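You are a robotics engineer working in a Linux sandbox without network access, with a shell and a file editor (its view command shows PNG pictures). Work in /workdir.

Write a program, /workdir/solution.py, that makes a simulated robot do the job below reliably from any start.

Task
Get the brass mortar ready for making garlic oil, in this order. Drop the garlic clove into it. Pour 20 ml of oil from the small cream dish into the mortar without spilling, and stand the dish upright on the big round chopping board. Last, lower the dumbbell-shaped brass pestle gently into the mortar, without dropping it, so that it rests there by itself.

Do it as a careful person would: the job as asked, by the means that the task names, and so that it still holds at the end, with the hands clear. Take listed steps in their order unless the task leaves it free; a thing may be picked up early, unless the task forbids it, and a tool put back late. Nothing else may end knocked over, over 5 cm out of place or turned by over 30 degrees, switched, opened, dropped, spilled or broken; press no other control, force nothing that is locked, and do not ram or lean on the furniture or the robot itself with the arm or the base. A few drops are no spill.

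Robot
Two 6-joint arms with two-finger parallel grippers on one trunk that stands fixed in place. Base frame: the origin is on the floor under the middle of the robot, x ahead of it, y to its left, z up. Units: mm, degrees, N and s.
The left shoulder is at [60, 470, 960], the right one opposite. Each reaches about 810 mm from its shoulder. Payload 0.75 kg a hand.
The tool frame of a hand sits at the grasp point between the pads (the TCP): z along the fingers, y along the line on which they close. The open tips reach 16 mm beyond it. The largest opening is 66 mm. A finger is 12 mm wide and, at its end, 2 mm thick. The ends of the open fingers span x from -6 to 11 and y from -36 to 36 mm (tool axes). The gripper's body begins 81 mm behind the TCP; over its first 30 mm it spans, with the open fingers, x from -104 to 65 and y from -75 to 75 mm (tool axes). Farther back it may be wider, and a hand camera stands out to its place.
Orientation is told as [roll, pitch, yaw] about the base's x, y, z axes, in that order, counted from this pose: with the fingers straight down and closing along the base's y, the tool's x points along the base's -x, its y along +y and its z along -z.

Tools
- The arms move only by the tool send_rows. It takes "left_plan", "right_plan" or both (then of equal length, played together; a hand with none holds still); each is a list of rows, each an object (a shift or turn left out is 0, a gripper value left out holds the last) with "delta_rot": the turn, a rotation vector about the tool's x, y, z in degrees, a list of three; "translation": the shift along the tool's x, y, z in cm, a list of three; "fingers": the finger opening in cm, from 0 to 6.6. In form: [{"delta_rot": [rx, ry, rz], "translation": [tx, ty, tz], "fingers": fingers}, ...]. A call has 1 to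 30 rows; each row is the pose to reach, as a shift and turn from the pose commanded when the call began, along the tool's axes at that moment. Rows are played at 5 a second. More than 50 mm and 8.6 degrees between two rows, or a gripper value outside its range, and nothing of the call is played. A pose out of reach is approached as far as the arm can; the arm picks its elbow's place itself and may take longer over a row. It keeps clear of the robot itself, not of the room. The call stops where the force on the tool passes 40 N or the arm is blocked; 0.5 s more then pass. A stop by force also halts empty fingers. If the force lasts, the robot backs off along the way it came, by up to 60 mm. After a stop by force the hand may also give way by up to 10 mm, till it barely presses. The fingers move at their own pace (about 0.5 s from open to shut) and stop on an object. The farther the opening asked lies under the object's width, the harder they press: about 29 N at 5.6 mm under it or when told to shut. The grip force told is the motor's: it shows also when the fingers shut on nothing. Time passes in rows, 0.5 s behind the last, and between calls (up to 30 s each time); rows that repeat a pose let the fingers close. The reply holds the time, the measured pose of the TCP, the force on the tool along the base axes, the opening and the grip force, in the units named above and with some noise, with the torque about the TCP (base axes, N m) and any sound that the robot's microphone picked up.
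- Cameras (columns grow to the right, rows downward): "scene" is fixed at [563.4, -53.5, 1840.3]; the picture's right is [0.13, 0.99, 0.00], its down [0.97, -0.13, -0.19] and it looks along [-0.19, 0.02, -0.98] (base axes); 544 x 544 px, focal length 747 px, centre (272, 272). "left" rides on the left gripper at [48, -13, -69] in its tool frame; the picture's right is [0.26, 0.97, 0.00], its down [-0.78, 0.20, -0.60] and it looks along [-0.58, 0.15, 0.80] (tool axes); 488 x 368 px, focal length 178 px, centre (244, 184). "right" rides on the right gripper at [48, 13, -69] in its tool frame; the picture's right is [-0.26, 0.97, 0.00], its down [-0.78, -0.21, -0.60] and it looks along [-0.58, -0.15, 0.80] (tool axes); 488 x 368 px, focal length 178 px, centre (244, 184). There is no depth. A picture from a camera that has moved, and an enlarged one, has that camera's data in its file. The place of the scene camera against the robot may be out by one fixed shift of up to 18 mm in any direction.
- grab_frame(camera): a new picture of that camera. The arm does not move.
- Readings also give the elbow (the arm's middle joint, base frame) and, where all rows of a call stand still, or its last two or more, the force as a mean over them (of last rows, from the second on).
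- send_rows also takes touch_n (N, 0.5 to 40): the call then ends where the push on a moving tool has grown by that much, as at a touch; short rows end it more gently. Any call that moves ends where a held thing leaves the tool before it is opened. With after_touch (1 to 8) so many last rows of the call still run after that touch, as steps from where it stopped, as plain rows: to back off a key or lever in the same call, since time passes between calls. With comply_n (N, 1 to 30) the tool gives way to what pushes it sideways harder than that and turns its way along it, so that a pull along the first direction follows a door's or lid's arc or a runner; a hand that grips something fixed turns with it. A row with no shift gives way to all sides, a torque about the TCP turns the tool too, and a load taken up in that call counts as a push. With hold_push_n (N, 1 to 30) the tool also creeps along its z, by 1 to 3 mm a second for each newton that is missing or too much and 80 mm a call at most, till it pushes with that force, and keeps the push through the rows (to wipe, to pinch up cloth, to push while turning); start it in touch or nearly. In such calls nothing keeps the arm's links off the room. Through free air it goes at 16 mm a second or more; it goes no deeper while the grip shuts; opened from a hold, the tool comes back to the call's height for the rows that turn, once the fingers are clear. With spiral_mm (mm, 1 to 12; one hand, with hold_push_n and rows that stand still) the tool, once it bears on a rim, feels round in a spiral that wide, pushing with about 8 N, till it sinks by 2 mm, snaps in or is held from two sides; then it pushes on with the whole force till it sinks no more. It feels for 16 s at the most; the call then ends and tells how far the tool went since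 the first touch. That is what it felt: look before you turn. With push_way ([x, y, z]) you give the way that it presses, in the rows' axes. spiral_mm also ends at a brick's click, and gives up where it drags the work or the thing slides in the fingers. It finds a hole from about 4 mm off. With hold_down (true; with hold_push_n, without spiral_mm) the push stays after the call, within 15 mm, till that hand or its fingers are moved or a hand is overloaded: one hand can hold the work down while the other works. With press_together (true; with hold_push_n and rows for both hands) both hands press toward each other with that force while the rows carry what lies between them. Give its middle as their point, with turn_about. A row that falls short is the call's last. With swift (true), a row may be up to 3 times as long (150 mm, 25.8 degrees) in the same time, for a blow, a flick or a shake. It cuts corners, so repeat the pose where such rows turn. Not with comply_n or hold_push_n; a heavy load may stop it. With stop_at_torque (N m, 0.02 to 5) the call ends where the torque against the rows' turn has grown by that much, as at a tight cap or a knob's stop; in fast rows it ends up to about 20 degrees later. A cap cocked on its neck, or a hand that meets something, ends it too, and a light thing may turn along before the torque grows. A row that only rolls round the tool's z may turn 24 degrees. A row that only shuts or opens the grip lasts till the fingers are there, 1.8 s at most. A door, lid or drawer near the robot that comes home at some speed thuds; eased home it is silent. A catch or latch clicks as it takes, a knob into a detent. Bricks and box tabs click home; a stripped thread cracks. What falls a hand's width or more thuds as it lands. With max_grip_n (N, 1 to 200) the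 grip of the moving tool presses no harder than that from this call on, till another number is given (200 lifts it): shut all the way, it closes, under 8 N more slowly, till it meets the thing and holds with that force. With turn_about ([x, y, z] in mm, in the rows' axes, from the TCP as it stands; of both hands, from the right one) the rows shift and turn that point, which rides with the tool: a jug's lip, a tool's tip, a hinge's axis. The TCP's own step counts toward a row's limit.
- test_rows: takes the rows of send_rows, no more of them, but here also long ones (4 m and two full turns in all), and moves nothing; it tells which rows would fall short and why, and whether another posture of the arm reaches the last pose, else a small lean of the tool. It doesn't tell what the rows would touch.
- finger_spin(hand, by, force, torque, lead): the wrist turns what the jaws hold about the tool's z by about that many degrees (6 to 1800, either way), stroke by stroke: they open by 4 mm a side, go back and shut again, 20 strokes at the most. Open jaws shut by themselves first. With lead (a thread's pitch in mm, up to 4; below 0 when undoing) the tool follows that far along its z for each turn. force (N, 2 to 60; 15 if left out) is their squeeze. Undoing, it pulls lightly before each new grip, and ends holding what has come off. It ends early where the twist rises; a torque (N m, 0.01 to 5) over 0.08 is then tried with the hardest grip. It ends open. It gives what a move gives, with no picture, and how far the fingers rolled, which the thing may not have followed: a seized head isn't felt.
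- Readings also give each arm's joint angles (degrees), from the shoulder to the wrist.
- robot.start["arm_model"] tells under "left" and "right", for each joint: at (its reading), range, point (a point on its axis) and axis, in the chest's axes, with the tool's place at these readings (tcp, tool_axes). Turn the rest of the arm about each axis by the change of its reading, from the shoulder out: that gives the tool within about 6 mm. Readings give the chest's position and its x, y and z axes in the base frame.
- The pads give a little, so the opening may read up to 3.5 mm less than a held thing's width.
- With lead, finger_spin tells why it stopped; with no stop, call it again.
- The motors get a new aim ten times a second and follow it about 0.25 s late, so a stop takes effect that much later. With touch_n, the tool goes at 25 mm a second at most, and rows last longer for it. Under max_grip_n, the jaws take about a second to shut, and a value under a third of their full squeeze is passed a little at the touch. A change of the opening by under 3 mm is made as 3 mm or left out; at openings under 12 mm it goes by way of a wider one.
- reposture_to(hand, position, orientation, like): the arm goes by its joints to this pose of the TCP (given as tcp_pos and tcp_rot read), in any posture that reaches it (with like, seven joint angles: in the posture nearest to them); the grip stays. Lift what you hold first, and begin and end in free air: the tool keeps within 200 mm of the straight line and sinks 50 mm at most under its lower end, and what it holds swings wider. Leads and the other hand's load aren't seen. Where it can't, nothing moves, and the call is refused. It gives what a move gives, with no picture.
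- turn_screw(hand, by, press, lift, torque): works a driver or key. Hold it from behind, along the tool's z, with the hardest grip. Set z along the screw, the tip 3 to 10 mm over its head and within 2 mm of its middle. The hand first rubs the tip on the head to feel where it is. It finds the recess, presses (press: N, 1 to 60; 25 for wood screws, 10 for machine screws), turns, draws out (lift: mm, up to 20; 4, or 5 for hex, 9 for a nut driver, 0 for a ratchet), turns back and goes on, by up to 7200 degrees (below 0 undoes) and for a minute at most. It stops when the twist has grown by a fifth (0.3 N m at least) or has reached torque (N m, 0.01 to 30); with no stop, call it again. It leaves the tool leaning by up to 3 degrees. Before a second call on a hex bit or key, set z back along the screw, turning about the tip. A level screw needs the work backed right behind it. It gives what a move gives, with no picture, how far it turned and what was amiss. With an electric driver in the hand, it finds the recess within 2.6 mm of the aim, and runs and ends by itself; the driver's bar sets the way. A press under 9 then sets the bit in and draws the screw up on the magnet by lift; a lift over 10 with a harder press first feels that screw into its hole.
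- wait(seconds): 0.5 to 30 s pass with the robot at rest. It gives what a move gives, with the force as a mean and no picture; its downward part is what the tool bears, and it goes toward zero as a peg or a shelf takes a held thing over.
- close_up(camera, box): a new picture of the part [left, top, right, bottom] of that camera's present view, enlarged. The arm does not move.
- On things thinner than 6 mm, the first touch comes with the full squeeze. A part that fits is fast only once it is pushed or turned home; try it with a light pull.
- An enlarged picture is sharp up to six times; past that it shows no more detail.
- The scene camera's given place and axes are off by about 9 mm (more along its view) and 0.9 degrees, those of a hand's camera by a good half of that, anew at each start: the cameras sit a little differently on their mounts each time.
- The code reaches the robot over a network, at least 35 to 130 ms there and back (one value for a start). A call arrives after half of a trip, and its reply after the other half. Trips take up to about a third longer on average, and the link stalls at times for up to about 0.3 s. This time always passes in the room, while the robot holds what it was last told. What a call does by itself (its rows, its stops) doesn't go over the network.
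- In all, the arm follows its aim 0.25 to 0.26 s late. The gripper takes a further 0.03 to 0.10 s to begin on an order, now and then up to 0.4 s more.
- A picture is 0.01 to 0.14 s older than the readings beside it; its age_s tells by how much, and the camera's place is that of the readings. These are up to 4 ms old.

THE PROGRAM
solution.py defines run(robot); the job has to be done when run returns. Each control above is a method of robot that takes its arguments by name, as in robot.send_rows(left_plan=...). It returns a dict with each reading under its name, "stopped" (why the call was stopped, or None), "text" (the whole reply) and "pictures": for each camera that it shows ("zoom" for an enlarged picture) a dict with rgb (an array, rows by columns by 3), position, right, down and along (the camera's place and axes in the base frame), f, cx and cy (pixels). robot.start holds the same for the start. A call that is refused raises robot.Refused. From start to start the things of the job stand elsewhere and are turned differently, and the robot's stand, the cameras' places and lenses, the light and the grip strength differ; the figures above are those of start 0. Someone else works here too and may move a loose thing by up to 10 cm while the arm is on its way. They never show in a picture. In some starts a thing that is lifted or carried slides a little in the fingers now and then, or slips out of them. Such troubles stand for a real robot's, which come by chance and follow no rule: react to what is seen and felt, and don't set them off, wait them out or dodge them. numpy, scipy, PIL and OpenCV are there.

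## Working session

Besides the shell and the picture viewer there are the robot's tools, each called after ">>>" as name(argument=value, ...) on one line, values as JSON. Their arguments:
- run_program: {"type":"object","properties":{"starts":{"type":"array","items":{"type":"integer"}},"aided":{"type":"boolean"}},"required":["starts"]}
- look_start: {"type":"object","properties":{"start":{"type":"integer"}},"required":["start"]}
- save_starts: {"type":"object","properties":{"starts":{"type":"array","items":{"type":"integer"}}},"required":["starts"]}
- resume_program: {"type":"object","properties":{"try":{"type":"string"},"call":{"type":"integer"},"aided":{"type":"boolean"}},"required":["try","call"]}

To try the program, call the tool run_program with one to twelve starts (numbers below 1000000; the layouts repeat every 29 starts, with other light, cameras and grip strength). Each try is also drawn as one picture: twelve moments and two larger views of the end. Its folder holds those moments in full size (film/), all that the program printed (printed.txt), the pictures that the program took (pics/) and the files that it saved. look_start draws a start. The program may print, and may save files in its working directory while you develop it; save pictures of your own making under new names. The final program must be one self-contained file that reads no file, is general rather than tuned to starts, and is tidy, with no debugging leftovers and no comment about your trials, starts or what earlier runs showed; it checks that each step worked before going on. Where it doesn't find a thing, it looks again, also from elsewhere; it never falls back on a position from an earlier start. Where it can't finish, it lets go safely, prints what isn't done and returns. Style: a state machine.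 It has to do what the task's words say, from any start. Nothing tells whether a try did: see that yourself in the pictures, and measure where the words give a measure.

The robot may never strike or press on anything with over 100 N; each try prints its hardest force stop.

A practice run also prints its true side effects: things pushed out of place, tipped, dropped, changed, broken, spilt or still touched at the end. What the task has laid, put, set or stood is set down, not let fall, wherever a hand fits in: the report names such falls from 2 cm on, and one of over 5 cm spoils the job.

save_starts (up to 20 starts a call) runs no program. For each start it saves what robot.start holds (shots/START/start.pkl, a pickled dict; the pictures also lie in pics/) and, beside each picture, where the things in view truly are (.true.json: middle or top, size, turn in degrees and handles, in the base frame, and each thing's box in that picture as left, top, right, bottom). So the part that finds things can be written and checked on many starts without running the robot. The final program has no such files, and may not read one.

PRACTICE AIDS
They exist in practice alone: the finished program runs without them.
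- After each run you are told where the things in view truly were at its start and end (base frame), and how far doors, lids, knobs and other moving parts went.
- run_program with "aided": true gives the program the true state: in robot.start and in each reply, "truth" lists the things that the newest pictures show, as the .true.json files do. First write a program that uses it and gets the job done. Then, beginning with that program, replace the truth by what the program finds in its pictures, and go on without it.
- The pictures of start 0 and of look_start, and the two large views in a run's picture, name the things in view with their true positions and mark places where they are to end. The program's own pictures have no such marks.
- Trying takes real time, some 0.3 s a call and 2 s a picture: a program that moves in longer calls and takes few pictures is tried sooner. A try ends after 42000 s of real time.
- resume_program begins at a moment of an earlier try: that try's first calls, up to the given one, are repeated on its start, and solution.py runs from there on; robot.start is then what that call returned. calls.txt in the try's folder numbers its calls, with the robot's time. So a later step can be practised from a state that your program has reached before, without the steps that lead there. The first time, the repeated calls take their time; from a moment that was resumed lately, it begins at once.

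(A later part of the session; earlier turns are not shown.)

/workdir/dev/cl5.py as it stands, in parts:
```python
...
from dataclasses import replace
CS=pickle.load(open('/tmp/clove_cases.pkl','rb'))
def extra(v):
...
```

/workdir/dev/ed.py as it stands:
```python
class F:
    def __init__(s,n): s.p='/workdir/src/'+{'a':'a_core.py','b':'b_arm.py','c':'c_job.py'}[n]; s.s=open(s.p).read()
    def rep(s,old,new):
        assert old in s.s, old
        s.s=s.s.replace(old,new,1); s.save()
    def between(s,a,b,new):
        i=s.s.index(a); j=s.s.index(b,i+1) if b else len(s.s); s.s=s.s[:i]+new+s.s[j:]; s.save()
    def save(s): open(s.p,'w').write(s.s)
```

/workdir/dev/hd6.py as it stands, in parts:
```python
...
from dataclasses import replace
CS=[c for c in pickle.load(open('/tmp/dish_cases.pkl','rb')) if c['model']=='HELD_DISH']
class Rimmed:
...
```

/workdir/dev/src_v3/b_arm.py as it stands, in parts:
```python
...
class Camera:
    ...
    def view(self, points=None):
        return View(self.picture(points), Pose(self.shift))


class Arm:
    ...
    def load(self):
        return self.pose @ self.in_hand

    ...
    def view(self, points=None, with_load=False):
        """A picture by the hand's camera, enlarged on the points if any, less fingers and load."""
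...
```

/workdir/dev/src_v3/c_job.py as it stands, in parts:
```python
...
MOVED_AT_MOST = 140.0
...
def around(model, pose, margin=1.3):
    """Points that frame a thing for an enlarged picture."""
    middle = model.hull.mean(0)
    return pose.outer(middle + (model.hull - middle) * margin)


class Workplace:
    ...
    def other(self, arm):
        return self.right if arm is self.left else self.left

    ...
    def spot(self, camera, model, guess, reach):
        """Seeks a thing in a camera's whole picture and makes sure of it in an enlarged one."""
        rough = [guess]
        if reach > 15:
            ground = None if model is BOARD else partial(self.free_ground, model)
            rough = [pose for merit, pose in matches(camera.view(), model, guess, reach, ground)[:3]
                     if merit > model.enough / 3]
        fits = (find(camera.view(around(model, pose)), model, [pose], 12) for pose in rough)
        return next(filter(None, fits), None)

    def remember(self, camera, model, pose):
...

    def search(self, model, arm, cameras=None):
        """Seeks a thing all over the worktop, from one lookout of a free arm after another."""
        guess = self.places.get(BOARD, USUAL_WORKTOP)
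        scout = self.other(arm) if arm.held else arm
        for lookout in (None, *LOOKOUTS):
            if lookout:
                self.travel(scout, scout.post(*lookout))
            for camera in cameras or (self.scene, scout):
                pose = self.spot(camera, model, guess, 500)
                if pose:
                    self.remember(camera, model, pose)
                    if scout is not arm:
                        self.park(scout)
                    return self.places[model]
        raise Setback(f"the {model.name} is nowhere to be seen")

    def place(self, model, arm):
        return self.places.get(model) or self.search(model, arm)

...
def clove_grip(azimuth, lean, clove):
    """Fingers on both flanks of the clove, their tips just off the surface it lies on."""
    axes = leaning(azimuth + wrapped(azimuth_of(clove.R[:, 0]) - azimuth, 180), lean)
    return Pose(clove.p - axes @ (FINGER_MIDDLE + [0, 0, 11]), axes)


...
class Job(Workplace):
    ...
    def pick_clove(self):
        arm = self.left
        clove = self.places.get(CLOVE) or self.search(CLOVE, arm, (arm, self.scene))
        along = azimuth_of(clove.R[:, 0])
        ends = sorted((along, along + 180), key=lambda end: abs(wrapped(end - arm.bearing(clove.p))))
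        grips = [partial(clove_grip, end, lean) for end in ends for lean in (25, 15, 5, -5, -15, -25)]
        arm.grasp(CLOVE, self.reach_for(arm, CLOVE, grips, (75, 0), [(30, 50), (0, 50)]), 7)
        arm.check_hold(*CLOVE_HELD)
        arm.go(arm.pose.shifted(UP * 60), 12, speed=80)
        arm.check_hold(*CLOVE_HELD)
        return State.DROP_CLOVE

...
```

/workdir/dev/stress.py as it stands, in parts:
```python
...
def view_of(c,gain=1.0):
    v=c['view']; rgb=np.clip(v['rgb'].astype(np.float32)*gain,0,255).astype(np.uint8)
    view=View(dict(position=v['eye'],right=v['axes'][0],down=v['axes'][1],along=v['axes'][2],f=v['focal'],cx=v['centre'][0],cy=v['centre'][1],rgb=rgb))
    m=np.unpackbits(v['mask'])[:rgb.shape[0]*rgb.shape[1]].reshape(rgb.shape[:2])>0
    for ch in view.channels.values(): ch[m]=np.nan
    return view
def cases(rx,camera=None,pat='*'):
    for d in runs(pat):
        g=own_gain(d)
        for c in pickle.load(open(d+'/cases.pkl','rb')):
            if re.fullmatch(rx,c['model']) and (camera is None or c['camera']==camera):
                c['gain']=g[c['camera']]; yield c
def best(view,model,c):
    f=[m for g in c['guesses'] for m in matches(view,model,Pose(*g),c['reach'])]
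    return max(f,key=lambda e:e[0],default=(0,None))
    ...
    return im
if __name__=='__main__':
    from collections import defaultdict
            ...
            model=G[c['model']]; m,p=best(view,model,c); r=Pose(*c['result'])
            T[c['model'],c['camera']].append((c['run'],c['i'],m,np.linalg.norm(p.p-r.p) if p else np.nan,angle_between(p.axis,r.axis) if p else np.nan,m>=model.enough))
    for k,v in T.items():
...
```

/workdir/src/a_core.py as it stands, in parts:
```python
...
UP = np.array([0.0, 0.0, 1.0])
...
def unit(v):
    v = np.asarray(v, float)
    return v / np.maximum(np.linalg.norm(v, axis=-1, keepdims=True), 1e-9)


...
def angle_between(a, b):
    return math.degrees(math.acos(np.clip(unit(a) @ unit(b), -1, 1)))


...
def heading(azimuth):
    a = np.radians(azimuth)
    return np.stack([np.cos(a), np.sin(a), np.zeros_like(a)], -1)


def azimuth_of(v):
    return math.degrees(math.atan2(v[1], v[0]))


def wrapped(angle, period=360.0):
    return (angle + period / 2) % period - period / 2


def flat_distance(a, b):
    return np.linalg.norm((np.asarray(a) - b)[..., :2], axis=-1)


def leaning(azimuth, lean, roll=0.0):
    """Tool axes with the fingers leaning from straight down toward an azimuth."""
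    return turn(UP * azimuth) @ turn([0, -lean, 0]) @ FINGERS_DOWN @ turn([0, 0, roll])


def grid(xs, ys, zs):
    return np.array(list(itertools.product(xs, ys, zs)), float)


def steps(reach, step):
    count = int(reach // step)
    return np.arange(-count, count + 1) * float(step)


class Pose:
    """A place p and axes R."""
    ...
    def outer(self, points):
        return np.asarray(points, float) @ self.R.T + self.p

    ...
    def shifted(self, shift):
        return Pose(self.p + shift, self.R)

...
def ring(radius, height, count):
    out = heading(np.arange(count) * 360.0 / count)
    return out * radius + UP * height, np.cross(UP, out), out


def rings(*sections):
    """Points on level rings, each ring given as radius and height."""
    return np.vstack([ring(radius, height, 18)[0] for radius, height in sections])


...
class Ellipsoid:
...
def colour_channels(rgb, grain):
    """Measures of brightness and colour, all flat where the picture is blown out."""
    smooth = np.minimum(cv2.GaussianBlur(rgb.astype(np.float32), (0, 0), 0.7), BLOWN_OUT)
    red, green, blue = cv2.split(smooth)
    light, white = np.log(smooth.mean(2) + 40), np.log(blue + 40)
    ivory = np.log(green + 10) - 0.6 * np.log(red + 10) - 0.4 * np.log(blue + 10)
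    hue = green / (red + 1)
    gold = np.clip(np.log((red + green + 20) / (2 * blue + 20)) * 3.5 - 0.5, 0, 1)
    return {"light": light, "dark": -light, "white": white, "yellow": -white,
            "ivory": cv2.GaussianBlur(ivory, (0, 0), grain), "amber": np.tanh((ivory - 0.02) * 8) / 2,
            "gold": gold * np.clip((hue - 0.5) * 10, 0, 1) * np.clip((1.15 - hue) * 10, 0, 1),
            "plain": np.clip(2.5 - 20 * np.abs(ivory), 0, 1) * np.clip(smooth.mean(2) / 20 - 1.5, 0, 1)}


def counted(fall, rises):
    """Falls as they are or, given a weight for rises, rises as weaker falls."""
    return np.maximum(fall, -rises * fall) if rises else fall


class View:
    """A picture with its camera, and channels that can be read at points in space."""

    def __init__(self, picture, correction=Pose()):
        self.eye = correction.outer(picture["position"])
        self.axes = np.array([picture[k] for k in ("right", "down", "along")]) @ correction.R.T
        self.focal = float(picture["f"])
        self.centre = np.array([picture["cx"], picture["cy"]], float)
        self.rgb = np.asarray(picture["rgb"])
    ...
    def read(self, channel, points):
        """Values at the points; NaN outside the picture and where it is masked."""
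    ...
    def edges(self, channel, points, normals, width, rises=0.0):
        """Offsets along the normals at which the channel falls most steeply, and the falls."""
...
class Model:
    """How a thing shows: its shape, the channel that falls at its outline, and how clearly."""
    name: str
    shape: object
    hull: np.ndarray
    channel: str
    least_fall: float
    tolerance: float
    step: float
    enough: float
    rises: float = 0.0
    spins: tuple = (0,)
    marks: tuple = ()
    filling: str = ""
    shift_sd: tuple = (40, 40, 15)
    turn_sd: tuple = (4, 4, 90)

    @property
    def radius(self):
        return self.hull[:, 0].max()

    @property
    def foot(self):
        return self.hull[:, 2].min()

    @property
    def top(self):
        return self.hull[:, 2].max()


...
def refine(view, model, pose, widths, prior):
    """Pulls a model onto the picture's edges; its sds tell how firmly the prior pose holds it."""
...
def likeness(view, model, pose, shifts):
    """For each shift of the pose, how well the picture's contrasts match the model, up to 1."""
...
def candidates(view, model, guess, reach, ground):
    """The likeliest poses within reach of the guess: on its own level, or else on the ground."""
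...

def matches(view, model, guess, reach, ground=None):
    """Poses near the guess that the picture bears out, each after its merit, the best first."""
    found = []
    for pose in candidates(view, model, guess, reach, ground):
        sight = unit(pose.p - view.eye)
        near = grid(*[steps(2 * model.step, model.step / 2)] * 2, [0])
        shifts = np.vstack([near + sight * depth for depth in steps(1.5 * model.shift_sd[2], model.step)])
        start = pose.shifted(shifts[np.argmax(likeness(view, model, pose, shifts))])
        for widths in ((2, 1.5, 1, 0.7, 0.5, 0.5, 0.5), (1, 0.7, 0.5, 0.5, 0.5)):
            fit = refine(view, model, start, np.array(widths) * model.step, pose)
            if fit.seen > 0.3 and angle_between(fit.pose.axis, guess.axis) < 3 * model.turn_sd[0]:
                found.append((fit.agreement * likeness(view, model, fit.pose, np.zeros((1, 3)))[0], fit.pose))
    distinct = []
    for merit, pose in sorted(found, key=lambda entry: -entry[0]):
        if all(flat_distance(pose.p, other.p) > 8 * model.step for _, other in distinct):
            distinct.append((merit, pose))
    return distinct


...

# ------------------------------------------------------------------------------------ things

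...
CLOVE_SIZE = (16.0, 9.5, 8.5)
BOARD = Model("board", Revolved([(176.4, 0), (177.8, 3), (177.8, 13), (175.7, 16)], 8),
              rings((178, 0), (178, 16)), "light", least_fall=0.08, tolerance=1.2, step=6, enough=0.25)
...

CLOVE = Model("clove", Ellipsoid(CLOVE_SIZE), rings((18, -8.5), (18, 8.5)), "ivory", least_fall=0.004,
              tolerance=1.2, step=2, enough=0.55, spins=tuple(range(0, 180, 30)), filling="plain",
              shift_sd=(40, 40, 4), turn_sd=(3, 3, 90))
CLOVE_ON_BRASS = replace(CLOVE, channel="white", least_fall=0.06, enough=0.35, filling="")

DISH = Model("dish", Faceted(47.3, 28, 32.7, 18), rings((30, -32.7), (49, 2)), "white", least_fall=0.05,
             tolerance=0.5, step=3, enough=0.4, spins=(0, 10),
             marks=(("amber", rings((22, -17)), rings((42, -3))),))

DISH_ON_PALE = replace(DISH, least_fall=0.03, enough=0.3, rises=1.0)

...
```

```bash
cd /workdir/dev; python3 - <<'E'
from ed import F
a=F('a')
a.rep('''    def edges(self, channel, points, normals, width, rises=0.0):''','''    def edges(self, channel, points, normals, width, either_way=False):''')
a.rep('''        fall = np.nan_to_num(counted(fall, rises))
''','''        fall = np.nan_to_num(np.abs(fall) if either_way else fall)
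''')
a.rep('''def counted(fall, rises):
    """Falls as they are or, given a weight for rises, rises as weaker falls."""
    return np.maximum(fall, -rises * fall) if rises else fall


''','')
a.rep("    rises: float = 0.0\n","    either_way: bool = False\n")
a.rep("width, model.rises)","width, model.either_way)")
a.rep("3 * model.least_fall, model.rises)]","3 * model.least_fall, model.either_way)]")
a.rep("pose.outer(outside), 0.15, 0)","pose.outer(outside), 0.15, False)")
a.rep("softness, rises in pairs","softness, either_way in pairs")
a.rep("np.tanh(counted(gain, rises) / softness)","np.tanh((np.abs(gain) if either_way else gain) / softness)")
a.rep("enough=0.3, rises=1.0)","enough=0.3, either_way=True)")
E
cat > hd7.py <<'E'
from stress import *
from dataclasses import replace
CS=[c for c in pickle.load(open('/tmp/dish_cases.pkl','rb')) if c['model']=='DISH']
for lf in (0.05,0.035,0.025):
  model=replace(DISH,least_fall=lf)
  for g in (0.75,1.28,1.42):
    R=[]
    for c in CS:
        r=Pose(*c['result']); m,p=best(view_of(c,g/c['gain']),model,c); R.append((m,np.linalg.norm(p.p-r.p) if p else 99))
    R=np.array(R); print(lf,g,np.sort(R[:,0])[:5].round(2),np.sort(R[:,1])[-5:].round(1))
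E
python3 hd7.py > /tmp/a.txt &
cat > cl7.py <<'E'
from stress import *
from dataclasses import replace
CS=pickle.load(open('/tmp/clove_cases.pkl','rb'))
first={}
for c in CS: first.setdefault(c['run'],c['i'])
def extra(v):
    s=np.minimum(cv2.GaussianBlur(v.rgb.astype(np.float32),(0,0),max(0.5,v.focal/700)),248)
    nan=np.isnan(v.channels['light']); iv=v.channels['ivory']
    add={'soft':np.log(s[...,2]+40),'pale':np.clip(s.mean(2)/40-3,0,1),
     'f3':np.maximum(np.clip(s.mean(2)/40-4,0,1),np.clip(iv*40+0.2,0,1)),
     'f4':np.maximum(np.clip(s.mean(2)/25-8,0,1),np.clip(iv*40,0,1))}
    for k,a in add.items(): a=a.astype(np.float32); a[nan]=np.nan; v.channels[k]=a
    return v
V={}
B=dict(channel='white',either_way=True,least_fall=0.02)
for name,kw in dict(
  a=dict(B,filling='f3'),
  b=dict(B,filling='f4'),
  c=dict(B,filling='f4',channel='soft'),
  d=dict(B,filling='f4',least_fall=0.04),
  e=dict(B,filling='f4',least_fall=0.04,channel='soft'),
  ).items(): V[name]=replace(CLOVE,**kw)
if __name__=='__main__':
  for g in map(float,sys.argv[1:]):
    views=[extra(view_of(c,g/c['gain'])) for c in CS]
    for name,model in V.items():
      s=f'{g} {name}'
      for isfirst in (True,False):
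        R=[]
        for c,v in zip(CS,views):
            if (first[c['run']]==c['i'])!=isfirst: continue
            m,p=best(v,model if isfirst else replace(model,spins=(0,),turn_sd=(3,3,10)),c); r=Pose(*c['result'])
            R.append((m,flat_distance(p.p,r.p) if p else 99,abs(wrapped(azimuth_of(p.R[:,0])-azimuth_of(r.R[:,0]),180)) if p else 99,p.p[2]-r.p[2] if p else 0))
        R=np.array(R)
        s+=' | m %s err %s spin %s'%(np.percentile(R[:,0],[0,50]).round(2),np.percentile(R[:,1],[50,90,100]).round(1),np.percentile(R[:,2],[50,100]).round(0))
      print(s)
E
python3 cl7.py 1.1 1.25 1.42; wait; cat /tmp/a.txt
```

```text
1.1 a | m [0.68 0.78] err [1.6 2.6 3.6] spin [11. 14.] | m [0.29 0.72] err [0.8 4.8 9.1] spin [ 2. 13.]
1.1 b | m [0.58 0.75] err [1.4 2.6 3.6] spin [10. 14.] | m [0.15 0.55] err [ 2.2 10.5 17.5] spin [ 2. 17.]
1.1 c | m [0.51 0.72] err [1.5 2.6 3.4] spin [10. 20.] | m [0.15 0.55] err [ 2.4  9.7 19.6] spin [ 3. 17.]
1.1 d | m [0.39 0.55] err [1.7 2.6 3.5] spin [13. 22.] | m [0.02 0.42] err [ 1.   6.3 19.7] spin [ 2. 16.]
1.1 e | m [0.38 0.51] err [1.5 2.7 3.4] spin [12. 21.] | m [0.04 0.4 ] err [ 1.8  5.9 19.6] spin [ 2. 17.]
1.25 a | m [0.71 0.91] err [1.2 2.3 2.5] spin [ 5. 38.] | m [0.4  0.76] err [ 1.4  6.1 12. ] spin [ 3. 13.]
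1.25 b | m [0.71 0.91] err [1.1 2.4 3.5] spin [ 5. 26.] | m [0.13 0.72] err [ 1.6 10.2 17.4] spin [ 4. 13.]
1.25 c | m [0.72 0.9 ] err [1.4 2.5 2.7] spin [ 9. 19.] | m [0.15 0.71] err [ 2.5  9.5 17.7] spin [ 4. 14.]
1.25 d | m [0.54 0.79] err [2.  2.4 2.7] spin [10. 28.] | m [0.1  0.52] err [2.7 5.8 9.2] spin [ 4. 16.]
1.25 e | m [0.47 0.78] err [2.1 2.7 3. ] spin [ 9. 21.] | m [0.09 0.53] err [2.7 5.7 7.5] spin [ 3. 16.]
1.42 a | m [0.83 0.92] err [2.5 5.2 6.6] spin [17. 78.] | m [0.55 0.82] err [ 2.3  7.8 12.8] spin [ 3. 17.]
1.42 b | m [0.69 0.92] err [1.6 2.5 6.6] spin [10. 63.] | m [0.41 0.8 ] err [ 1.7  8.5 13. ] spin [ 3. 17.]
1.42 c | m [0.61 0.92] err [2.  2.6 2.8] spin [17. 32.] | m [0.39 0.78] err [ 2.8  8.3 14.2] spin [ 3. 17.]
1.42 d | m [0.6 0.8] err [1.5 2.5 2.7] spin [11. 32.] | m [0.11 0.65] err [ 2.6  6.6 14.3] spin [ 3. 17.]
1.42 e | m [0.59 0.8 ] err [2.1 2.8 3. ] spin [10. 27.] | m [0.15 0.64] err [ 2.7  6.3 15. ] spin [ 3. 17.]
0.05 0.75 [0.7  0.75 0.77 0.79 0.79] [0. 0. 0. 0. 0.]
0.05 1.28 [0.41 0.56 0.64 0.72 0.77] [ 0.2  0.2  0.3  0.4 11.4]
0.05 1.42 [0.3  0.35 0.35 0.6  0.65] [ 0.3  0.7 10.2 16.9 23.6]
0.035 0.75 [0.75 0.8  0.83 0.83 0.83] [0.  0.1 0.1 0.1 0.1]
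0.035 1.28 [0.65 0.74 0.77 0.82 0.83] [0.2 0.2 0.2 0.2 0.4]
0.035 1.42 [0.33 0.38 0.61 0.68 0.76] [ 0.4  0.7  7.9  9.9 15.9]
0.025 0.75 [0.79 0.83 0.85 0.85 0.86] [0.1 0.1 0.1 0.1 0.1]
0.025 1.28 [0.72 0.8  0.82 0.84 0.86] [0.2 0.2 0.2 0.2 0.4]
0.025 1.42 [0.42 0.63 0.71 0.76 0.79] [ 0.3  0.4  0.9  7.7 11.1]
```

```bash
cd /workdir/dev; cat > cl8.py <<'E'
from stress import *
from dataclasses import replace
from itertools import groupby
exec(open('cl7.py').read().split("if __name__")[0])
for run,g in groupby(CS,key=lambda c:c['run']):
    g=list(g); last=Pose(*g[-1]['result']); ax=heading(azimuth_of(Pose(*g[-1]['hands']['left']).R[:,0])); R=np.array([ax,np.cross(UP,ax),UP])
    print(run[4:].ljust(10),*[str((R@(Pose(*c['result']).p-last.p)).round(0).astype(int))+'%+d'%wrapped(azimuth_of(Pose(*c['result']).R[:,0])-azimuth_of(last.R[:,0]),180) for c in g[:-1]])
second={}
for run,g in groupby(CS,key=lambda c:c['run']): second[run]=list(g)[1]
for gain in (1.1,1.25,1.42):
  for name in 'abd':
    R=[]
    for c in second.values():
        v=extra(view_of(c,gain/c['gain'])); m,p=best(v,V[name],c); r=Pose(*c['result'])
        R.append((m,flat_distance(p.p,r.p),abs(wrapped(azimuth_of(p.R[:,0])-azimuth_of(r.R[:,0]),180)),p.p[2]-r.p[2]))
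    R=np.array(R); print(gain,name,'m %s err %s spin %s dz %s'%(np.percentile(R[:,0],[0,50]).round(2),np.percentile(R[:,1],[50,90,100]).round(1),np.percentile(R[:,2],[50,90,100]).round(0),np.percentile(R[:,3],[0,100]).round(1)))
E
python3 cl8.py
```

```text
start1     [-1 -4 -8]-12 [-6  0 -4]-12 [-5  0 -3]-6 [-2  0 -1]+0
start2     [ 7  9 -3]-9 [-2  5 -1]-3 [ 0  2 -1]-3
start4     [12 14 -4]-11 [-1  8 -2]-7 [-2  3 -2]-1 [0 0 0]-1
start5     [0 2 1]-7 [ 1 -1  1]-6 [1 0 1]-4
start6     [-2  5 -1]-8 [ 0 -2  1]-5 [ 0 -1  0]-3
start7     [-6  1  3]-7 [ 3 -1  4]-7 [3 0 2]-6
start1008  [-1 -6  4]-6 [ 3 -2  3]-6 [ 2 -1  2]-4 [0 0 0]+0
start2009  [-2  4 -2]-8 [-3  0 -2]-4 [0 0 0]-6
start3010  [ 0  6 -2]-4 [-3  0 -1]-2 [1 1 0]-8
start4011  [-1  2 -2]-7 [-1 -1  1]-5 [ 1 -1  0]-5
start5012  [ 2 -3  3]-6 [4 0 2]-5 [2 0 1]-4
start6     [-1  5  0]-8 [ 1 -2  1]-6 [ 1 -1  1]-3
start7014  [16  6 -1]-7 [ 9  5 -1]-4 [ 3  3 -2]-1 [ 1  1 -1]+2
1.1 a m [0.68 0.76] err [ 1.   4.8 12.1] spin [ 4. 26. 72.] dz [-0.3  1.2]
1.1 b m [0.45 0.73] err [1.4 3.4 4.4] spin [ 6. 16. 24.] dz [-1.8  1.1]
1.1 d m [0.3 0.5] err [2.5 5.4 5.6] spin [21. 39. 55.] dz [-1.8  1.3]
1.25 a m [0.72 0.86] err [3.4 4.6 6.7] spin [22. 38. 39.] dz [-0.1  1.4]
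1.25 b m [0.68 0.86] err [2.2 6.3 7.2] spin [16. 36. 56.] dz [-0.1  1.4]
1.25 d m [0.45 0.72] err [2.7 6.1 6.5] spin [16. 26. 31.] dz [-0.2  1.4]
1.42 a m [0.76 0.84] err [4.3 6.  6.6] spin [20. 47. 88.] dz [-0.4  1.2]
1.42 b m [0.71 0.82] err [2.5 4.5 6.6] spin [15. 33. 57.] dz [-0.2  1.3]
1.42 d m [0.62 0.73] err [3.3 5.5 6.3] spin [18. 43. 56.] dz [-0.1  1.2]
```

```bash
cd /workdir/dev; cat > cl9.py <<'E'
from stress import *
from dataclasses import replace
from itertools import groupby
from functools import partial
exec(open('cl7.py').read().split("if __name__")[0])
ALL=[c for c in cases('CLOVE','left')]
wide=[c for c in ALL if c['kind']=='matches' and c['reach']==500]
true={c['run']:Pose(*c['result']).p for c in reversed(CS)}
def ground(c,pts):
    b=c['places']['board'][0]; h=b[2]+8.5+16*(flat_distance(pts,b)<178)
    for n,r in (('mortar',62),('dish',49)): h[flat_distance(pts,c['places'][n][0])<r]=np.nan
    return h
if sys.argv[1]=='wide':
  for gain in (1.0,1.12,1.25,1.42):
    for name in 'nab':
        out=[]
        for c in wide:
            real='6013' in c['run']
            if real and (gain!=1.42 or c['i']>35): continue
            v=extra(view_of(c,1 if real else gain/c['gain'])); r=matches(v,CLOVE if name=='n' else V[name],Pose(*c['guesses'][0]),170,partial(ground,c))
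            t=true.get(c['run'],np.array([492,125,874.]))
            rank=[k for k,(m,p) in enumerate(r) if flat_distance(p.p,t)<(25 if real else 12)]
            out.append('%d:%.1f'%(rank[0],r[rank[0]][0]) if rank else '-')
        print(gain,name,*out)
else:
  for gain in (1.05,1.12,1.25,1.42):
    R=[]
    for c in CS:
        v=extra(view_of(c,gain/c['gain'])); m,p=best(v,CLOVE,c); r=Pose(*c['result'])
        n=m>=.55
        if not n: m,p=best(v,replace(V['a'],spins=(0,),turn_sd=(3,3,20)),c)
        R.append((n,m,flat_distance(p.p,r.p)))
    R=np.array(R); n=R[:,0]>0
    print(gain,'normal',n.sum(),np.sort(R[n,2])[-4:].round(1),'glare merits',np.sort(R[~n,1])[:6].round(2),'errs',np.sort(R[~n,2])[-6:].round(1))
  for c in ALL:
    if '6013' in c['run'] and c['kind']=='find':
        v=extra(view_of(c)); print(c['i'],[round(best(v,V[k],c)[0],2) for k in 'ab'])
E
python3 cl9.py wide > /tmp/a.txt & python3 cl9.py near; wait; cat /tmp/a.txt
```

```text
1.05 normal 32 [1.2 1.7 2.9 5.4] glare merits [0.37 0.55 0.57 0.59 0.61 0.63] errs [3.  3.1 4.3 5.  5.2 7.6]
1.12 normal 21 [ 1.6  4.   7.  10.2] glare merits [0.3  0.42 0.45 0.45 0.5  0.62] errs [5.5 5.6 5.8 8.3 8.9 9.3]
1.25 normal 25 [ 7.7  8.6 12.3 13.4] glare merits [0.35 0.42 0.57 0.59 0.62 0.64] errs [ 3.1  4.2  5.7  5.8  6.1 10.9]
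1.42 normal 36 [ 8.6  8.7  9.9 10. ] glare merits [0.56 0.69 0.73 0.78 0.78 0.78] errs [2.6 2.7 2.7 3.9 4.7 8.6]
14 [np.float64(0.17), np.float64(0.05)]
15 [np.float64(0.06), np.float64(0.06)]
16 [np.float64(0.22), np.float64(0.05)]
23 [np.float64(0.16), np.float64(0.16)]
24 [np.float64(0.26), np.float64(0.26)]
31 [np.float64(0.24), np.float64(0.23)]
32 [np.float64(0.3), np.float64(0.01)]
33 [np.float64(0.48), np.float64(0.46)]
40 [np.float64(0.89), np.float64(0.74)]
1.0 n 0:0.8 0:0.8 0:0.9 0:0.8 0:0.9 0:0.8 0:0.8 0:0.6 0:0.6 0:1.0 0:0.9 0:0.8 -
1.0 a 2:0.7 1:0.7 - - 2:0.6 - - - 0:0.9 2:0.5 - 2:0.5 -
1.0 b 2:0.6 1:0.6 - - - - - - - - - 2:0.5 -
1.12 n - 0:0.8 0:0.9 - 0:0.7 0:0.8 - - - - - 0:0.7 -
1.12 a - 1:0.6 - - 2:0.6 - - - - 1:0.8 - 1:0.5 -
1.12 b - 1:0.6 - - 2:0.6 - - - - - - 1:0.5 -
1.25 n - - - - - - - - - - - - -
1.25 a 3:0.6 - - - - - 2:0.6 - - - - - 1:0.8
1.25 b 2:0.6 - - - - - 2:0.6 - - - - - 1:0.8
1.42 n - - - - 2:0.6 - 4:0.6 - - - - 3:0.6 - - - -
1.42 a 2:0.5 - - - 2:0.7 - - - - 4:0.6 - - - - - -
1.42 b - - - - 2:0.7 - - - - - - - - - - -
```

```bash
cd /workdir/dev; cat > cl10.py <<'E'
from stress import *
from dataclasses import replace
from functools import partial
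exec(open('cl7.py').read().split("if __name__")[0])
try: wide=pickle.load(open('/tmp/wide.pkl','rb'))
except FileNotFoundError:
    wide=[c for c in cases('CLOVE','left') if c['kind']=='matches' and c['reach']==500]; pickle.dump(wide,open('/tmp/wide.pkl','wb'))
true={c['run']:Pose(*c['result']).p for c in reversed(CS)}
def ground(c,pts):
    b=c['places']['board'][0]; h=b[2]+8.5+16*(flat_distance(pts,b)<178)
    for n,r in (('mortar',62),('dish',49)): h[flat_distance(pts,c['places'][n][0])<r]=np.nan
    return h
def ell(k): return ring(1,0,18)[0]*np.array(CLOVE_SIZE)*k
mk=(('light',rings((28,-8)),ell(1.2)),)
W={'m2':replace(V['a'],marks=mk),'m5':replace(V['a'],marks=mk,least_fall=0.05),'m5p':replace(V['a'],marks=mk,least_fall=0.05,filling='pale'),'5':replace(V['a'],least_fall=0.05),
   'm5l':replace(V['a'],marks=mk,least_fall=0.04,channel='light',filling='pale')}
if __name__=='__main__':
  for gain in map(float,sys.argv[1:]):
    for name,model in W.items():
        out=[]
        for c in wide:
            real='6013' in c['run']
            if real and (gain!=1.42 or c['i']>35): continue
            v=extra(view_of(c,1 if real else gain/c['gain'])); r=matches(v,model,Pose(*c['guesses'][0]),160,partial(ground,c))
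            t=true.get(c['run'],np.array([492,125,874.]))
            rank=[k for k,(m,p) in enumerate(r) if flat_distance(p.p,t)<(25 if real else 14)]
            out.append('%d:%.1f'%(rank[0],r[rank[0]][0]) if rank else '-')
        print(gain,name,*out)
E
python3 cl10.py 1.0 1.25 > /tmp/a.txt & sleep 20; python3 cl10.py 1.12 1.42; wait; cat /tmp/a.txt
```

```text
1.12 m2 1:0.5 1:0.5 2:0.5 - 0:0.6 0:0.5 - 1:0.4 - 1:0.4 1:0.5 1:0.4 1:0.5
1.12 m5 - 1:0.4 2:0.4 - 0:0.5 0:0.3 - 1:0.3 - 2:0.4 1:0.3 2:0.3 1:0.2
1.12 m5p 0:0.4 0:0.6 0:0.4 0:0.4 0:0.4 0:0.4 0:0.3 0:0.3 0:0.4 0:0.4 0:0.3 0:0.4 1:0.2
1.12 5 - - - - 3:0.4 1:0.4 - 2:0.3 - - - 2:0.4 -
1.12 m5l 0:0.4 0:0.6 0:0.4 0:0.3 0:0.5 0:0.4 0:0.2 0:0.3 0:0.3 0:0.3 0:0.3 0:0.3 2:0.2
1.42 m2 1:0.6 1:0.7 1:0.7 - 0:0.7 0:0.5 - - 1:0.6 0:0.7 1:0.6 0:0.6 - - - 0:0.6
1.42 m5 1:0.6 1:0.5 0:0.6 - 0:0.6 0:0.4 0:0.6 - 1:0.5 0:0.6 0:0.5 0:0.6 - - - 0:0.4
1.42 m5p 0:0.6 0:0.5 0:0.6 0:0.5 0:0.6 0:0.4 0:0.6 0:0.4 0:0.5 0:0.6 0:0.5 0:0.6 0:0.3 - - 0:0.4
1.42 5 2:0.5 1:0.6 0:0.7 - 0:0.7 0:0.4 1:0.6 1:0.6 - 0:0.6 - 1:0.5 - - - -
1.42 m5l 0:0.4 0:0.5 0:0.5 0:0.4 0:0.3 0:0.3 0:0.4 0:0.4 0:0.5 0:0.4 0:0.4 0:0.4 1:0.2 - - 0:0.4
1.0 m2 1:0.5 1:0.6 2:0.4 - 0:0.5 0:0.4 - 1:0.5 1:0.7 1:0.5 0:0.6 1:0.5 1:0.5
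1.0 m5 1:0.4 1:0.4 2:0.3 - 0:0.5 0:0.3 1:0.3 2:0.3 1:0.4 0:0.4 1:0.2 1:0.4 1:0.3
1.0 m5p 0:0.5 0:0.5 0:0.4 0:0.5 0:0.5 0:0.4 0:0.3 0:0.3 0:0.5 0:0.4 0:0.5 0:0.4 0:0.4
1.0 5 2:0.6 - - - 3:0.4 0:0.3 - - 1:0.5 - - 2:0.4 -
1.0 m5l 0:0.6 0:0.6 0:0.5 0:0.5 0:0.6 0:0.5 0:0.3 0:0.3 0:0.6 0:0.4 0:0.5 0:0.5 0:0.3
1.25 m2 1:0.5 - - - 1:0.5 0:0.5 2:0.6 1:0.6 1:0.5 1:0.5 0:0.7 1:0.5 0:0.7
1.25 m5 1:0.4 - - - 1:0.3 0:0.3 0:0.5 1:0.5 1:0.4 1:0.3 0:0.6 1:0.2 0:0.6
1.25 m5p 0:0.4 0:0.3 0:0.3 0:0.6 0:0.3 0:0.3 0:0.5 0:0.5 0:0.5 0:0.3 0:0.6 0:0.3 0:0.6
1.25 5 2:0.4 - - - 3:0.3 0:0.4 1:0.5 2:0.4 1:0.4 2:0.2 1:0.6 - 1:0.6
1.25 m5l 0:0.4 1:0.3 1:0.3 0:0.5 0:0.3 0:0.3 0:0.4 0:0.4 0:0.4 0:0.2 0:0.5 0:0.2 0:0.5
```

```bash
cd /workdir/dev; cat > cl11.py <<'E'
exec(open('cl10.py').read().split("if __name__=='__main__':\n  for gain")[0])
from itertools import groupby
stage={}
for run,g in groupby(CS,key=lambda c:c['run']):
    for k,c in enumerate(g): stage[run,c['i']]=min(k,3)
W={'m5p':W['m5p'],'m3p':replace(W['m5p'],least_fall=0.03),'m3f':replace(W['m5p'],least_fall=0.03,filling='f3')}
for gain in map(float,sys.argv[1:]):
  views=[extra(view_of(c,gain/c['gain'])) for c in CS]
  for name,model in W.items():
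    s=f'{gain} {name}'
    for st in range(4):
        R=[]
        for c,v in zip(CS,views):
            if stage[c['run'],c['i']]!=st: continue
            m,p=best(v,model,c); r=Pose(*c['result'])
            R.append((m,flat_distance(p.p,r.p) if p else 99,abs(wrapped(azimuth_of(p.R[:,0])-azimuth_of(r.R[:,0]),180)) if p else 99))
        R=np.array(R); s+=' | m%.2f/%.2f e%.0f/%.0f s%.0f/%.0f'%(R[:,0].min(),np.median(R[:,0]),np.median(R[:,1]),R[:,1].max(),np.median(R[:,2]),R[:,2].max())
    print(s)
if sys.argv[1]=='1.05':
  for c in cases('CLOVE',None,'*6013'):
    if c['kind']=='find': v=extra(view_of(c)); print(c['i'],[round(float(best(v,m,c)[0]),2) for m in W.values()],end='; ')
E
python3 cl11.py 1.05 1.25 > /tmp/a.txt & python3 cl11.py 1.14 1.42; wait; cat /tmp/a.txt
```

```text
1.14 m5p | m0.33/0.45 e1/5 s5/34 | m0.34/0.43 e1/5 s10/37 | m0.33/0.45 e1/7 s7/55 | m0.15/0.26 e1/5 s3/27
1.14 m3p | m0.45/0.53 e1/3 s5/27 | m0.49/0.54 e1/2 s6/17 | m0.48/0.55 e2/4 s5/30 | m0.18/0.33 e2/6 s5/68
1.14 m3f | m0.45/0.54 e1/9 s5/64 | m0.43/0.52 e1/4 s6/21 | m0.43/0.52 e2/3 s5/32 | m0.27/0.44 e1/8 s3/64
1.42 m5p | m0.54/0.73 e2/7 s16/53 | m0.46/0.60 e2/4 s21/35 | m0.47/0.60 e3/4 s25/41 | m0.32/0.57 e1/11 s4/87
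1.42 m3p | m0.57/0.79 e2/7 s13/51 | m0.62/0.69 e2/7 s22/57 | m0.59/0.65 e3/8 s21/59 | m0.38/0.66 e1/11 s7/82
1.42 m3f | m0.57/0.76 e2/7 s13/51 | m0.64/0.69 e2/10 s20/78 | m0.58/0.65 e3/4 s21/33 | m0.36/0.59 e1/11 s8/83
1.05 m5p | m0.35/0.41 e1/1 s4/8 | m0.27/0.41 e1/3 s6/14 | m0.28/0.38 e1/5 s4/38 | m0.06/0.18 e2/9 s6/84
1.05 m3p | m0.49/0.53 e1/1 s2/9 | m0.39/0.52 e1/3 s3/21 | m0.43/0.52 e1/3 s5/25 | m0.09/0.22 e4/9 s28/89
1.05 m3f | m0.45/0.52 e1/1 s2/7 | m0.38/0.52 e1/5 s6/27 | m0.33/0.44 e2/8 s5/26 | m0.18/0.45 e1/5 s2/6
1.25 m5p | m0.41/0.68 e1/3 s8/26 | m0.40/0.62 e2/7 s13/45 | m0.40/0.54 e2/3 s9/26 | m0.23/0.38 e1/4 s2/26
1.25 m3p | m0.52/0.78 e1/3 s5/19 | m0.52/0.72 e1/5 s14/29 | m0.49/0.63 e2/3 s8/26 | m0.26/0.46 e1/8 s6/85
1.25 m3f | m0.52/0.78 e1/2 s5/17 | m0.52/0.72 e2/5 s14/29 | m0.46/0.63 e2/3 s8/26 | m0.30/0.47 e1/10 s3/89
14 [0.08, 0.09, 0.08]; 15 [0.0, 0.0, 0.0]; 16 [0.16, 0.15, 0.17]; 18 [0.02, 0.05, 0.0]; 19 [0.02, 0.05, 0.26]; 20 [0.02, 0.03, 0.0]; 23 [0.05, 0.02, 0.02]; 24 [0.0, 0.01, 0.01]; 26 [0.02, 0.04, 0.28]; 27 [0.05, 0.07, 0.03]; 28 [0.04, 0.05, 0.0]; 31 [0.08, 0.1, 0.12]; 32 [0.22, 0.13, 0.07]; 33 [0.23, 0.18, 0.18]; 35 [0.0, 0.01, 0.0]; 36 [0.41, 0.4, 0.4]; 37 [0.0, 0.0, 0.41]; 40 [0.0, 0.0, 0.0]; 
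```

```bash
cd /workdir/dev; cat > cl12.py <<'E'
exec(open('cl10.py').read().split("if __name__=='__main__':\n  for gain")[0])
from itertools import groupby
stage={}
for run,g in groupby(CS,key=lambda c:c['run']):
    for k,c in enumerate(g): stage[run,c['i']]=min(k,3)
e0=extra
def extra(v):
    e0(v); m=np.exp(v.channels['light'])-40; P=v.channels['plain']
    v.channels.update(f5=v.channels['f3']*P,p2=np.clip(m/40-2,0,1)*P,p3=np.clip(m/60-1.2,0,1)*P); return v
W={k:replace(W['m5p'],least_fall=0.035,filling=k) for k in ('f5','p2','p3','plain')}
for gain in map(float,sys.argv[1:]):
  views=[extra(view_of(c,gain/c['gain'])) for c in CS]
  for name,model in W.items():
    s=f'{gain} {name}'
    for st in range(4):
        R=[]
        for c,v in zip(CS,views):
            if stage[c['run'],c['i']]!=st: continue
            m,p=best(v,model,c); r=Pose(*c['result'])
            R.append((m,flat_distance(p.p,r.p) if p else 99,abs(wrapped(azimuth_of(p.R[:,0])-azimuth_of(r.R[:,0]),180)) if p else 99))
        R=np.array(R); s+=' | m%.2f/%.2f e%.0f/%.0f s%.0f/%.0f'%(R[:,0].min(),np.median(R[:,0]),np.median(R[:,1]),R[:,1].max(),np.median(R[:,2]),R[:,2].max())
    out=''
    for c in wide:
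        real='6013' in c['run']
        if real and (gain!=1.42 or c['i']>35): continue
        v=extra(view_of(c,1 if real else gain/c['gain'])); r=matches(v,model,Pose(*c['guesses'][0]),160,partial(ground,c))
        t=true.get(c['run'],np.array([492,125,874.]))
        rank=[k for k,(m,p) in enumerate(r) if flat_distance(p.p,t)<(25 if real else 14)]
        out+='%d'%rank[0] if rank else '-'
    print(s,out)
E
python3 cl12.py 1.05 1.25 > /tmp/a.txt & python3 cl12.py 1.14 1.42; wait; cat /tmp/a.txt
```

```text
1.14 f5 | m0.40/0.52 e1/9 s5/65 | m0.39/0.51 e1/5 s13/22 | m0.40/0.51 e2/4 s7/30 | m0.25/0.44 e1/8 s3/61 0000000000000
1.14 p2 | m0.42/0.53 e1/3 s5/24 | m0.40/0.52 e1/4 s5/30 | m0.45/0.52 e2/4 s6/30 | m0.43/0.52 e1/9 s3/61 0000000000000
1.14 p3 | m0.42/0.53 e1/3 s5/24 | m0.41/0.52 e1/4 s5/30 | m0.45/0.53 e1/4 s5/30 | m0.39/0.52 e1/7 s3/62 0000000000000
1.14 plain | m0.40/0.52 e1/3 s5/24 | m0.42/0.53 e1/6 s13/30 | m0.35/0.52 e2/7 s5/30 | m0.33/0.52 e6/20 s9/88 011-20-11122-
1.42 f5 | m0.53/0.78 e2/2 s11/20 | m0.60/0.67 e2/3 s20/27 | m0.51/0.63 e3/6 s22/50 | m0.34/0.54 e1/11 s10/87 0000000000000--0
1.42 p2 | m0.53/0.78 e2/3 s12/20 | m0.60/0.67 e2/3 s20/27 | m0.54/0.63 e3/9 s22/63 | m0.45/0.64 e2/11 s11/84 0000010000001--0
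1.42 p3 | m0.53/0.78 e2/3 s12/20 | m0.60/0.67 e2/3 s20/27 | m0.54/0.63 e3/9 s21/63 | m0.45/0.65 e2/11 s11/84 0000010000001--0
1.42 plain | m0.53/0.78 e2/3 s12/20 | m0.60/0.67 e2/3 s20/27 | m0.51/0.63 e3/6 s22/50 | m0.47/0.64 e2/12 s11/84 0001021-0000---1
1.05 f5 | m0.45/0.49 e1/6 s3/48 | m0.33/0.46 e1/5 s6/19 | m0.30/0.44 e2/3 s6/18 | m0.20/0.43 e1/3 s3/6 0000000000000
1.05 p2 | m0.44/0.49 e1/6 s4/48 | m0.34/0.51 e0/4 s3/33 | m0.39/0.49 e2/4 s5/30 | m0.37/0.51 e1/3 s2/8 0000000000000
1.05 p3 | m0.44/0.49 e1/6 s4/48 | m0.34/0.51 e0/4 s3/33 | m0.39/0.49 e2/4 s5/30 | m0.34/0.45 e1/3 s3/8 0000000000000
1.05 plain | m0.44/0.49 e1/6 s4/48 | m0.34/0.51 e1/5 s2/33 | m0.36/0.48 e1/6 s4/30 | m0.33/0.49 e9/20 s14/87 0101001-00-0-
1.25 f5 | m0.47/0.76 e1/3 s4/24 | m0.49/0.72 e1/11 s13/54 | m0.42/0.62 e2/7 s9/61 | m0.30/0.45 e1/10 s3/88 0000000000000
1.25 p2 | m0.47/0.75 e1/3 s5/25 | m0.43/0.72 e1/2 s13/23 | m0.47/0.62 e2/3 s8/32 | m0.39/0.53 e1/7 s4/88 0000000000000
1.25 p3 | m0.47/0.75 e1/3 s5/25 | m0.43/0.72 e1/2 s13/23 | m0.47/0.62 e2/3 s8/32 | m0.38/0.53 e1/7 s3/88 0000010000000
1.25 plain | m0.47/0.75 e1/3 s5/25 | m0.43/0.72 e1/6 s13/25 | m0.48/0.62 e2/4 s8/32 | m0.39/0.51 e3/14 s17/90 0--12-0101020
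```

```bash
cd /workdir/dev; python3 - <<'E'
from ed import F
a=F('a'); c=F('c')
a.between('''    gold = np.clip(np.log''','''class View:''','''    gold = np.clip(np.log((red + green + 20) / (2 * blue + 20)) * 3.5 - 0.5, 0, 1)
    plain = np.clip(2.5 - 20 * np.abs(ivory), 0, 1) * np.clip(smooth.mean(2) / 20 - 1.5, 0, 1)
    return {"light": light, "dark": -light, "white": white, "yellow": -white,
            "ivory": cv2.GaussianBlur(ivory, (0, 0), grain), "amber": np.tanh((ivory - 0.02) * 8) / 2,
            "gold": gold * np.clip((hue - 0.5) * 10, 0, 1) * np.clip((1.15 - hue) * 10, 0, 1),
            "plain": plain, "pale": plain * np.clip(smooth.mean(2) / 40 - 2, 0, 1)}


''')
a.rep('''    filling: str = ""
''','''    filling: str = ""
    other_looks: tuple = ()
''')
a.between('def matches(','# ------------------------------------------------------------------------------------ things','''def fits(view, model, guess, reach, ground):
    """Poses near the guess that the picture bears out, each after its merit; 1 is enough."""
    for pose in candidates(view, model, guess, reach, ground):
        sight = unit(pose.p - view.eye)
        near = grid(*[steps(2 * model.step, model.step / 2)] * 2, [0])
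        shifts = np.vstack([near + sight * depth for depth in steps(1.5 * model.shift_sd[2], model.step)])
        start = pose.shifted(shifts[np.argmax(likeness(view, model, pose, shifts))])
        for widths in ((2, 1.5, 1, 0.7, 0.5, 0.5, 0.5), (1, 0.7, 0.5, 0.5, 0.5)):
            fit = refine(view, model, start, np.array(widths) * model.step, pose)
            if fit.seen > 0.3 and angle_between(fit.pose.axis, guess.axis) < 3 * model.turn_sd[0]:
                merit = fit.agreement * likeness(view, model, fit.pose, np.zeros((1, 3)))[0]
                yield merit / model.enough, fit.pose


def matches(view, model, guess, reach, ground=None):
    """The fits of all the model's looks, the best first and one to a place."""
    found = [fit for look in (model, *model.other_looks) for fit in fits(view, look, guess, reach, ground)]
    distinct = []
    for merit, pose in sorted(found, key=lambda entry: -entry[0]):
        if all(flat_distance(pose.p, other.p) > 8 * model.step for _, other in distinct):
            distinct.append((merit, pose))
    return distinct


def find(view, model, guesses, reach):
    """The model's best pose near any of the guesses, or None where the picture does not show it."""
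    found = [match for guess in guesses for match in matches(view, model, guess, reach)]
    merit, pose = max(found, key=lambda entry: entry[0], default=(0, None))
    return pose if merit >= 1 else None


''')
a.between('CLOVE = Model("clove"','DISH = Model(','''CLOVE_ON_BRASS = Model("clove", Ellipsoid(CLOVE_SIZE), rings((18, -8.5), (18, 8.5)), "white", least_fall=0.06,
                       tolerance=1.2, step=2, enough=0.35, spins=tuple(range(0, 180, 30)),
                       shift_sd=(40, 40, 4), turn_sd=(3, 3, 90))

CLOVE_IN_GLARE = replace(CLOVE_ON_BRASS, least_fall=0.035, enough=0.33, either_way=True, filling="pale",
                         marks=(("light", rings((28, -8)), rings((1.2, 0)) * CLOVE_SIZE),))

CLOVE = replace(CLOVE_ON_BRASS, channel="ivory", least_fall=0.004, enough=0.55, filling="plain",
                other_looks=(CLOVE_IN_GLARE,))

''')
a.rep('"white", least_fall=0.05,\n','"white", least_fall=0.03,\n')
a.rep("replace(DISH, least_fall=0.03, enough=0.3,","replace(DISH, enough=0.3,")
c.rep('''            rough = [pose for merit, pose in matches(camera.view(), model, guess, reach, ground)[:3]
                     if merit > model.enough / 3]
        fits = (find(camera.view(around(model, pose)), model, [pose], 12) for pose in rough)
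        return next(filter(None, fits), None)
''','''            rough = [pose for merit, pose in matches(camera.view(), model, guess, reach, ground)[:3] if merit > 0.33]
        sure = (find(camera.view(around(model, pose)), model, [pose], 12) for pose in rough)
        return next(filter(None, sure), None)
''')
c.rep("def search(self, model, arm, cameras=None):","def search(self, model, arm, cameras=None, reaches=(500,)):")
c.rep('''            for camera in cameras or (self.scene, scout):
                pose = self.spot(camera, model, guess, 500)
''','''            for reach, camera in itertools.product(reaches, cameras or (self.scene, scout)):
                pose = self.spot(camera, model, guess, reach)
''')
c.rep("clove = self.places.get(CLOVE) or self.search(CLOVE, arm, (arm, self.scene))","clove = self.search(CLOVE, arm, (arm, self.scene), (BOARD.radius, BOARD.radius + MOVED_AT_MOST))")
c.rep("axes = leaning(azimuth + wrapped(azimuth_of(clove.R[:, 0]) - azimuth, 180), lean)","axes = leaning(azimuth + np.clip(wrapped(azimuth_of(clove.R[:, 0]) - azimuth, 180), -20, 20), lean)")
E
sed -i 's/m>=model.enough/m>=1/' stress.py
(python3 stress.py '.*' 1.38 | grep -v 'missed \[\]' > /tmp/s14.txt) & (python3 stress.py '.*' 0 | grep -v 'missed \[\]' > /tmp/s07.txt); wait; cat /tmp/s14.txt; echo; cat /tmp/s07.txt; for g in 0.72 1.12; do python3 stress.py CLOVE $g; done
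```

```text
('BOARD', 'scene') n 14 found 14 merit p5/50 [2.22 2.98] err mean 0.36 |err| p50/95/max [0.3 0.7 0.7] ang [0.1 0.1 0.1]
('MORTAR', 'scene') n 51 found 51 merit p5/50 [2.47 2.78] err mean 0.23 |err| p50/95/max [0.2 0.4 0.5] ang [0.1 0.3 0.3]
('DISH', 'scene') n 27 found 27 merit p5/50 [2.07 2.24] err mean 0.29 |err| p50/95/max [0.1 1.  2. ] ang [0.  0.1 0.3]
('PESTLE', 'scene') n 24 found 24 merit p5/50 [1.18 1.71] err mean 0.34 |err| p50/95/max [0.3 1.  1. ] ang [0.  0.  0.1]
('BOARD', 'left') n 14 found 13 merit p5/50 [1.03 1.45] err mean 0.72 |err| p50/95/max [0.3 2.6 5.7] ang [0.2 1.7 3.5]
    missed [('7014', 12)]
('CLOVE', 'left') n 56 found 56 merit p5/50 [1.49 2.06] err mean 2.51 |err| p50/95/max [ 1.9  7.5 13.9] ang [0.3 0.6 0.9]
('MORTAR', 'left') n 115 found 115 merit p5/50 [1.71 2.01] err mean 0.29 |err| p50/95/max [0.2 0.7 2.1] ang [0.1 0.4 1.3]
('CLOVE_ON_BRASS', 'left') n 13 found 13 merit p5/50 [1.46 2.37] err mean 0.39 |err| p50/95/max [0.2 1.6 1.9] ang [0.1 0.7 0.9]
('DISH', 'right') n 52 found 51 merit p5/50 [1.54 2.34] err mean 0.45 |err| p50/95/max [ 0.1  0.5 10.4] ang [0.1 0.3 4.9]
    missed [('5012', 52)]
('HELD_DISH', 'right') n 254 found 221 merit p5/50 [0.   1.43] err mean 0.75 |err| p50/95/max [0.6 1.9 4.6] ang [0.4 1.5 3.1]
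    missed [('2', 102), ('2', 105), ('2', 108), ('4', 116), ('4', 119), ('5', 123), ('1008', 120), ('1008', 129), ('3010', 122), ('3010', 126), ('3010', 129), ('4011', 123), ('5012', 60), ('5012', 68)]
('MORTAR', 'right') n 67 found 67 merit p5/50 [1.91 2.75] err mean 0.57 |err| p50/95/max [0.4 1.3 2.3] ang [0.3 0.9 1.4]
('OIL', 'right') n 144 found 144 merit p5/50 [1. 1.] err mean -0.11 |err| p50/95/max [0.  0.4 0.6] ang [0. 0. 0.]
('DISH_ON_PALE', 'right') n 12 found 12 merit p5/50 [1.69 2.18] err mean 4.40 |err| p50/95/max [ 0.5 22.4 24.1] ang [0.6 3.4 3.9]
('CLOVE_ON_BRASS', 'scene') n 12 found 12 merit p5/50 [1.38 1.62] err mean 0.45 |err| p50/95/max [0.  2.5 2.5] ang [0.2 0.8 0.8]
('PESTLE', 'right') n 40 found 40 merit p5/50 [1.79 1.91] err mean 0.31 |err| p50/95/max [0.2 0.7 1. ] ang [0.1 0.2 0.2]
('HANDLE', 'left') n 12 found 12 merit p5/50 [1.55 1.69] err mean 0.97 |err| p50/95/max [0.9 1.8 1.9] ang [0.1 0.3 0.3]
('HELD_PESTLE', 'left') n 13 found 13 merit p5/50 [1.32 1.63] err mean 1.29 |err| p50/95/max [0.9 3.9 4. ] ang [0.3 2.7 2.9]

('BOARD', 'scene') n 14 found 14 merit p5/50 [2.37 3.11] err mean 0.01 |err| p50/95/max [0.  0.  0.1] ang [0. 0. 0.]
('MORTAR', 'scene') n 51 found 51 merit p5/50 [2.6  2.78] err mean 0.01 |err| p50/95/max [0.  0.  0.2] ang [0.  0.  0.1]
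('DISH', 'scene') n 27 found 27 merit p5/50 [2.04 2.21] err mean 0.03 |err| p50/95/max [0.  0.2 0.6] ang [0. 0. 0.]
('PESTLE', 'scene') n 24 found 24 merit p5/50 [1.2  1.76] err mean 0.00 |err| p50/95/max [0. 0. 0.] ang [0. 0. 0.]
('BOARD', 'left') n 14 found 14 merit p5/50 [1.18 2.31] err mean 0.46 |err| p50/95/max [0.  2.3 6.4] ang [0.  1.4 4.1]
('CLOVE', 'left') n 56 found 56 merit p5/50 [1.5  1.64] err mean 0.48 |err| p50/95/max [0.  2.8 4.5] ang [0.  0.4 0.8]
('MORTAR', 'left') n 115 found 115 merit p5/50 [1.76 2.15] err mean 0.03 |err| p50/95/max [0.  0.2 0.5] ang [0.  0.1 0.2]
('CLOVE_ON_BRASS', 'left') n 13 found 13 merit p5/50 [1.54 2.37] err mean 0.00 |err| p50/95/max [0. 0. 0.] ang [0. 0. 0.]
('DISH', 'right') n 52 found 52 merit p5/50 [2.11 2.39] err mean 0.02 |err| p50/95/max [0.  0.1 0.1] ang [0.  0.  0.1]
('HELD_DISH', 'right') n 254 found 254 merit p5/50 [1.31 1.48] err mean 0.13 |err| p50/95/max [0.  0.9 1.7] ang [0.  0.5 0.9]
('MORTAR', 'right') n 67 found 67 merit p5/50 [2.18 2.75] err mean 0.05 |err| p50/95/max [0.  0.2 0.5] ang [0.  0.2 0.3]
('OIL', 'right') n 144 found 144 merit p5/50 [1. 1.] err mean -0.00 |err| p50/95/max [0. 0. 0.] ang [0. 0. 0.]
('DISH_ON_PALE', 'right') n 12 found 12 merit p5/50 [2.44 2.56] err mean 0.01 |err| p50/95/max [0. 0. 0.] ang [0.  0.  0.1]
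('CLOVE_ON_BRASS', 'scene') n 12 found 12 merit p5/50 [1.34 1.66] err mean 0.00 |err| p50/95/max [0. 0. 0.] ang [0. 0. 0.]
('PESTLE', 'right') n 40 found 40 merit p5/50 [1.8  1.91] err mean 0.01 |err| p50/95/max [0.  0.  0.4] ang [0.  0.  0.1]
('HANDLE', 'left') n 12 found 12 merit p5/50 [1.59 1.77] err mean 0.07 |err| p50/95/max [0.  0.4 0.8] ang [0.  0.1 0.2]
('HELD_PESTLE', 'left') n 13 found 13 merit p5/50 [1.35 1.56] err mean 0.00 |err| p50/95/max [0. 0. 0.] ang [0. 0. 0.]
('CLOVE', 'left') n 56 found 56 merit p5/50 [1.49 1.64] err mean 0.58 |err| p50/95/max [0.1 3.2 4.4] ang [0.1 0.4 0.5]
    missed []
('CLOVE', 'left') n 56 found 56 merit p5/50 [1.32 1.58] err mean 1.47 |err| p50/95/max [1.1 4.  7.3] ang [0.2 0.7 1.3]
    missed []
```

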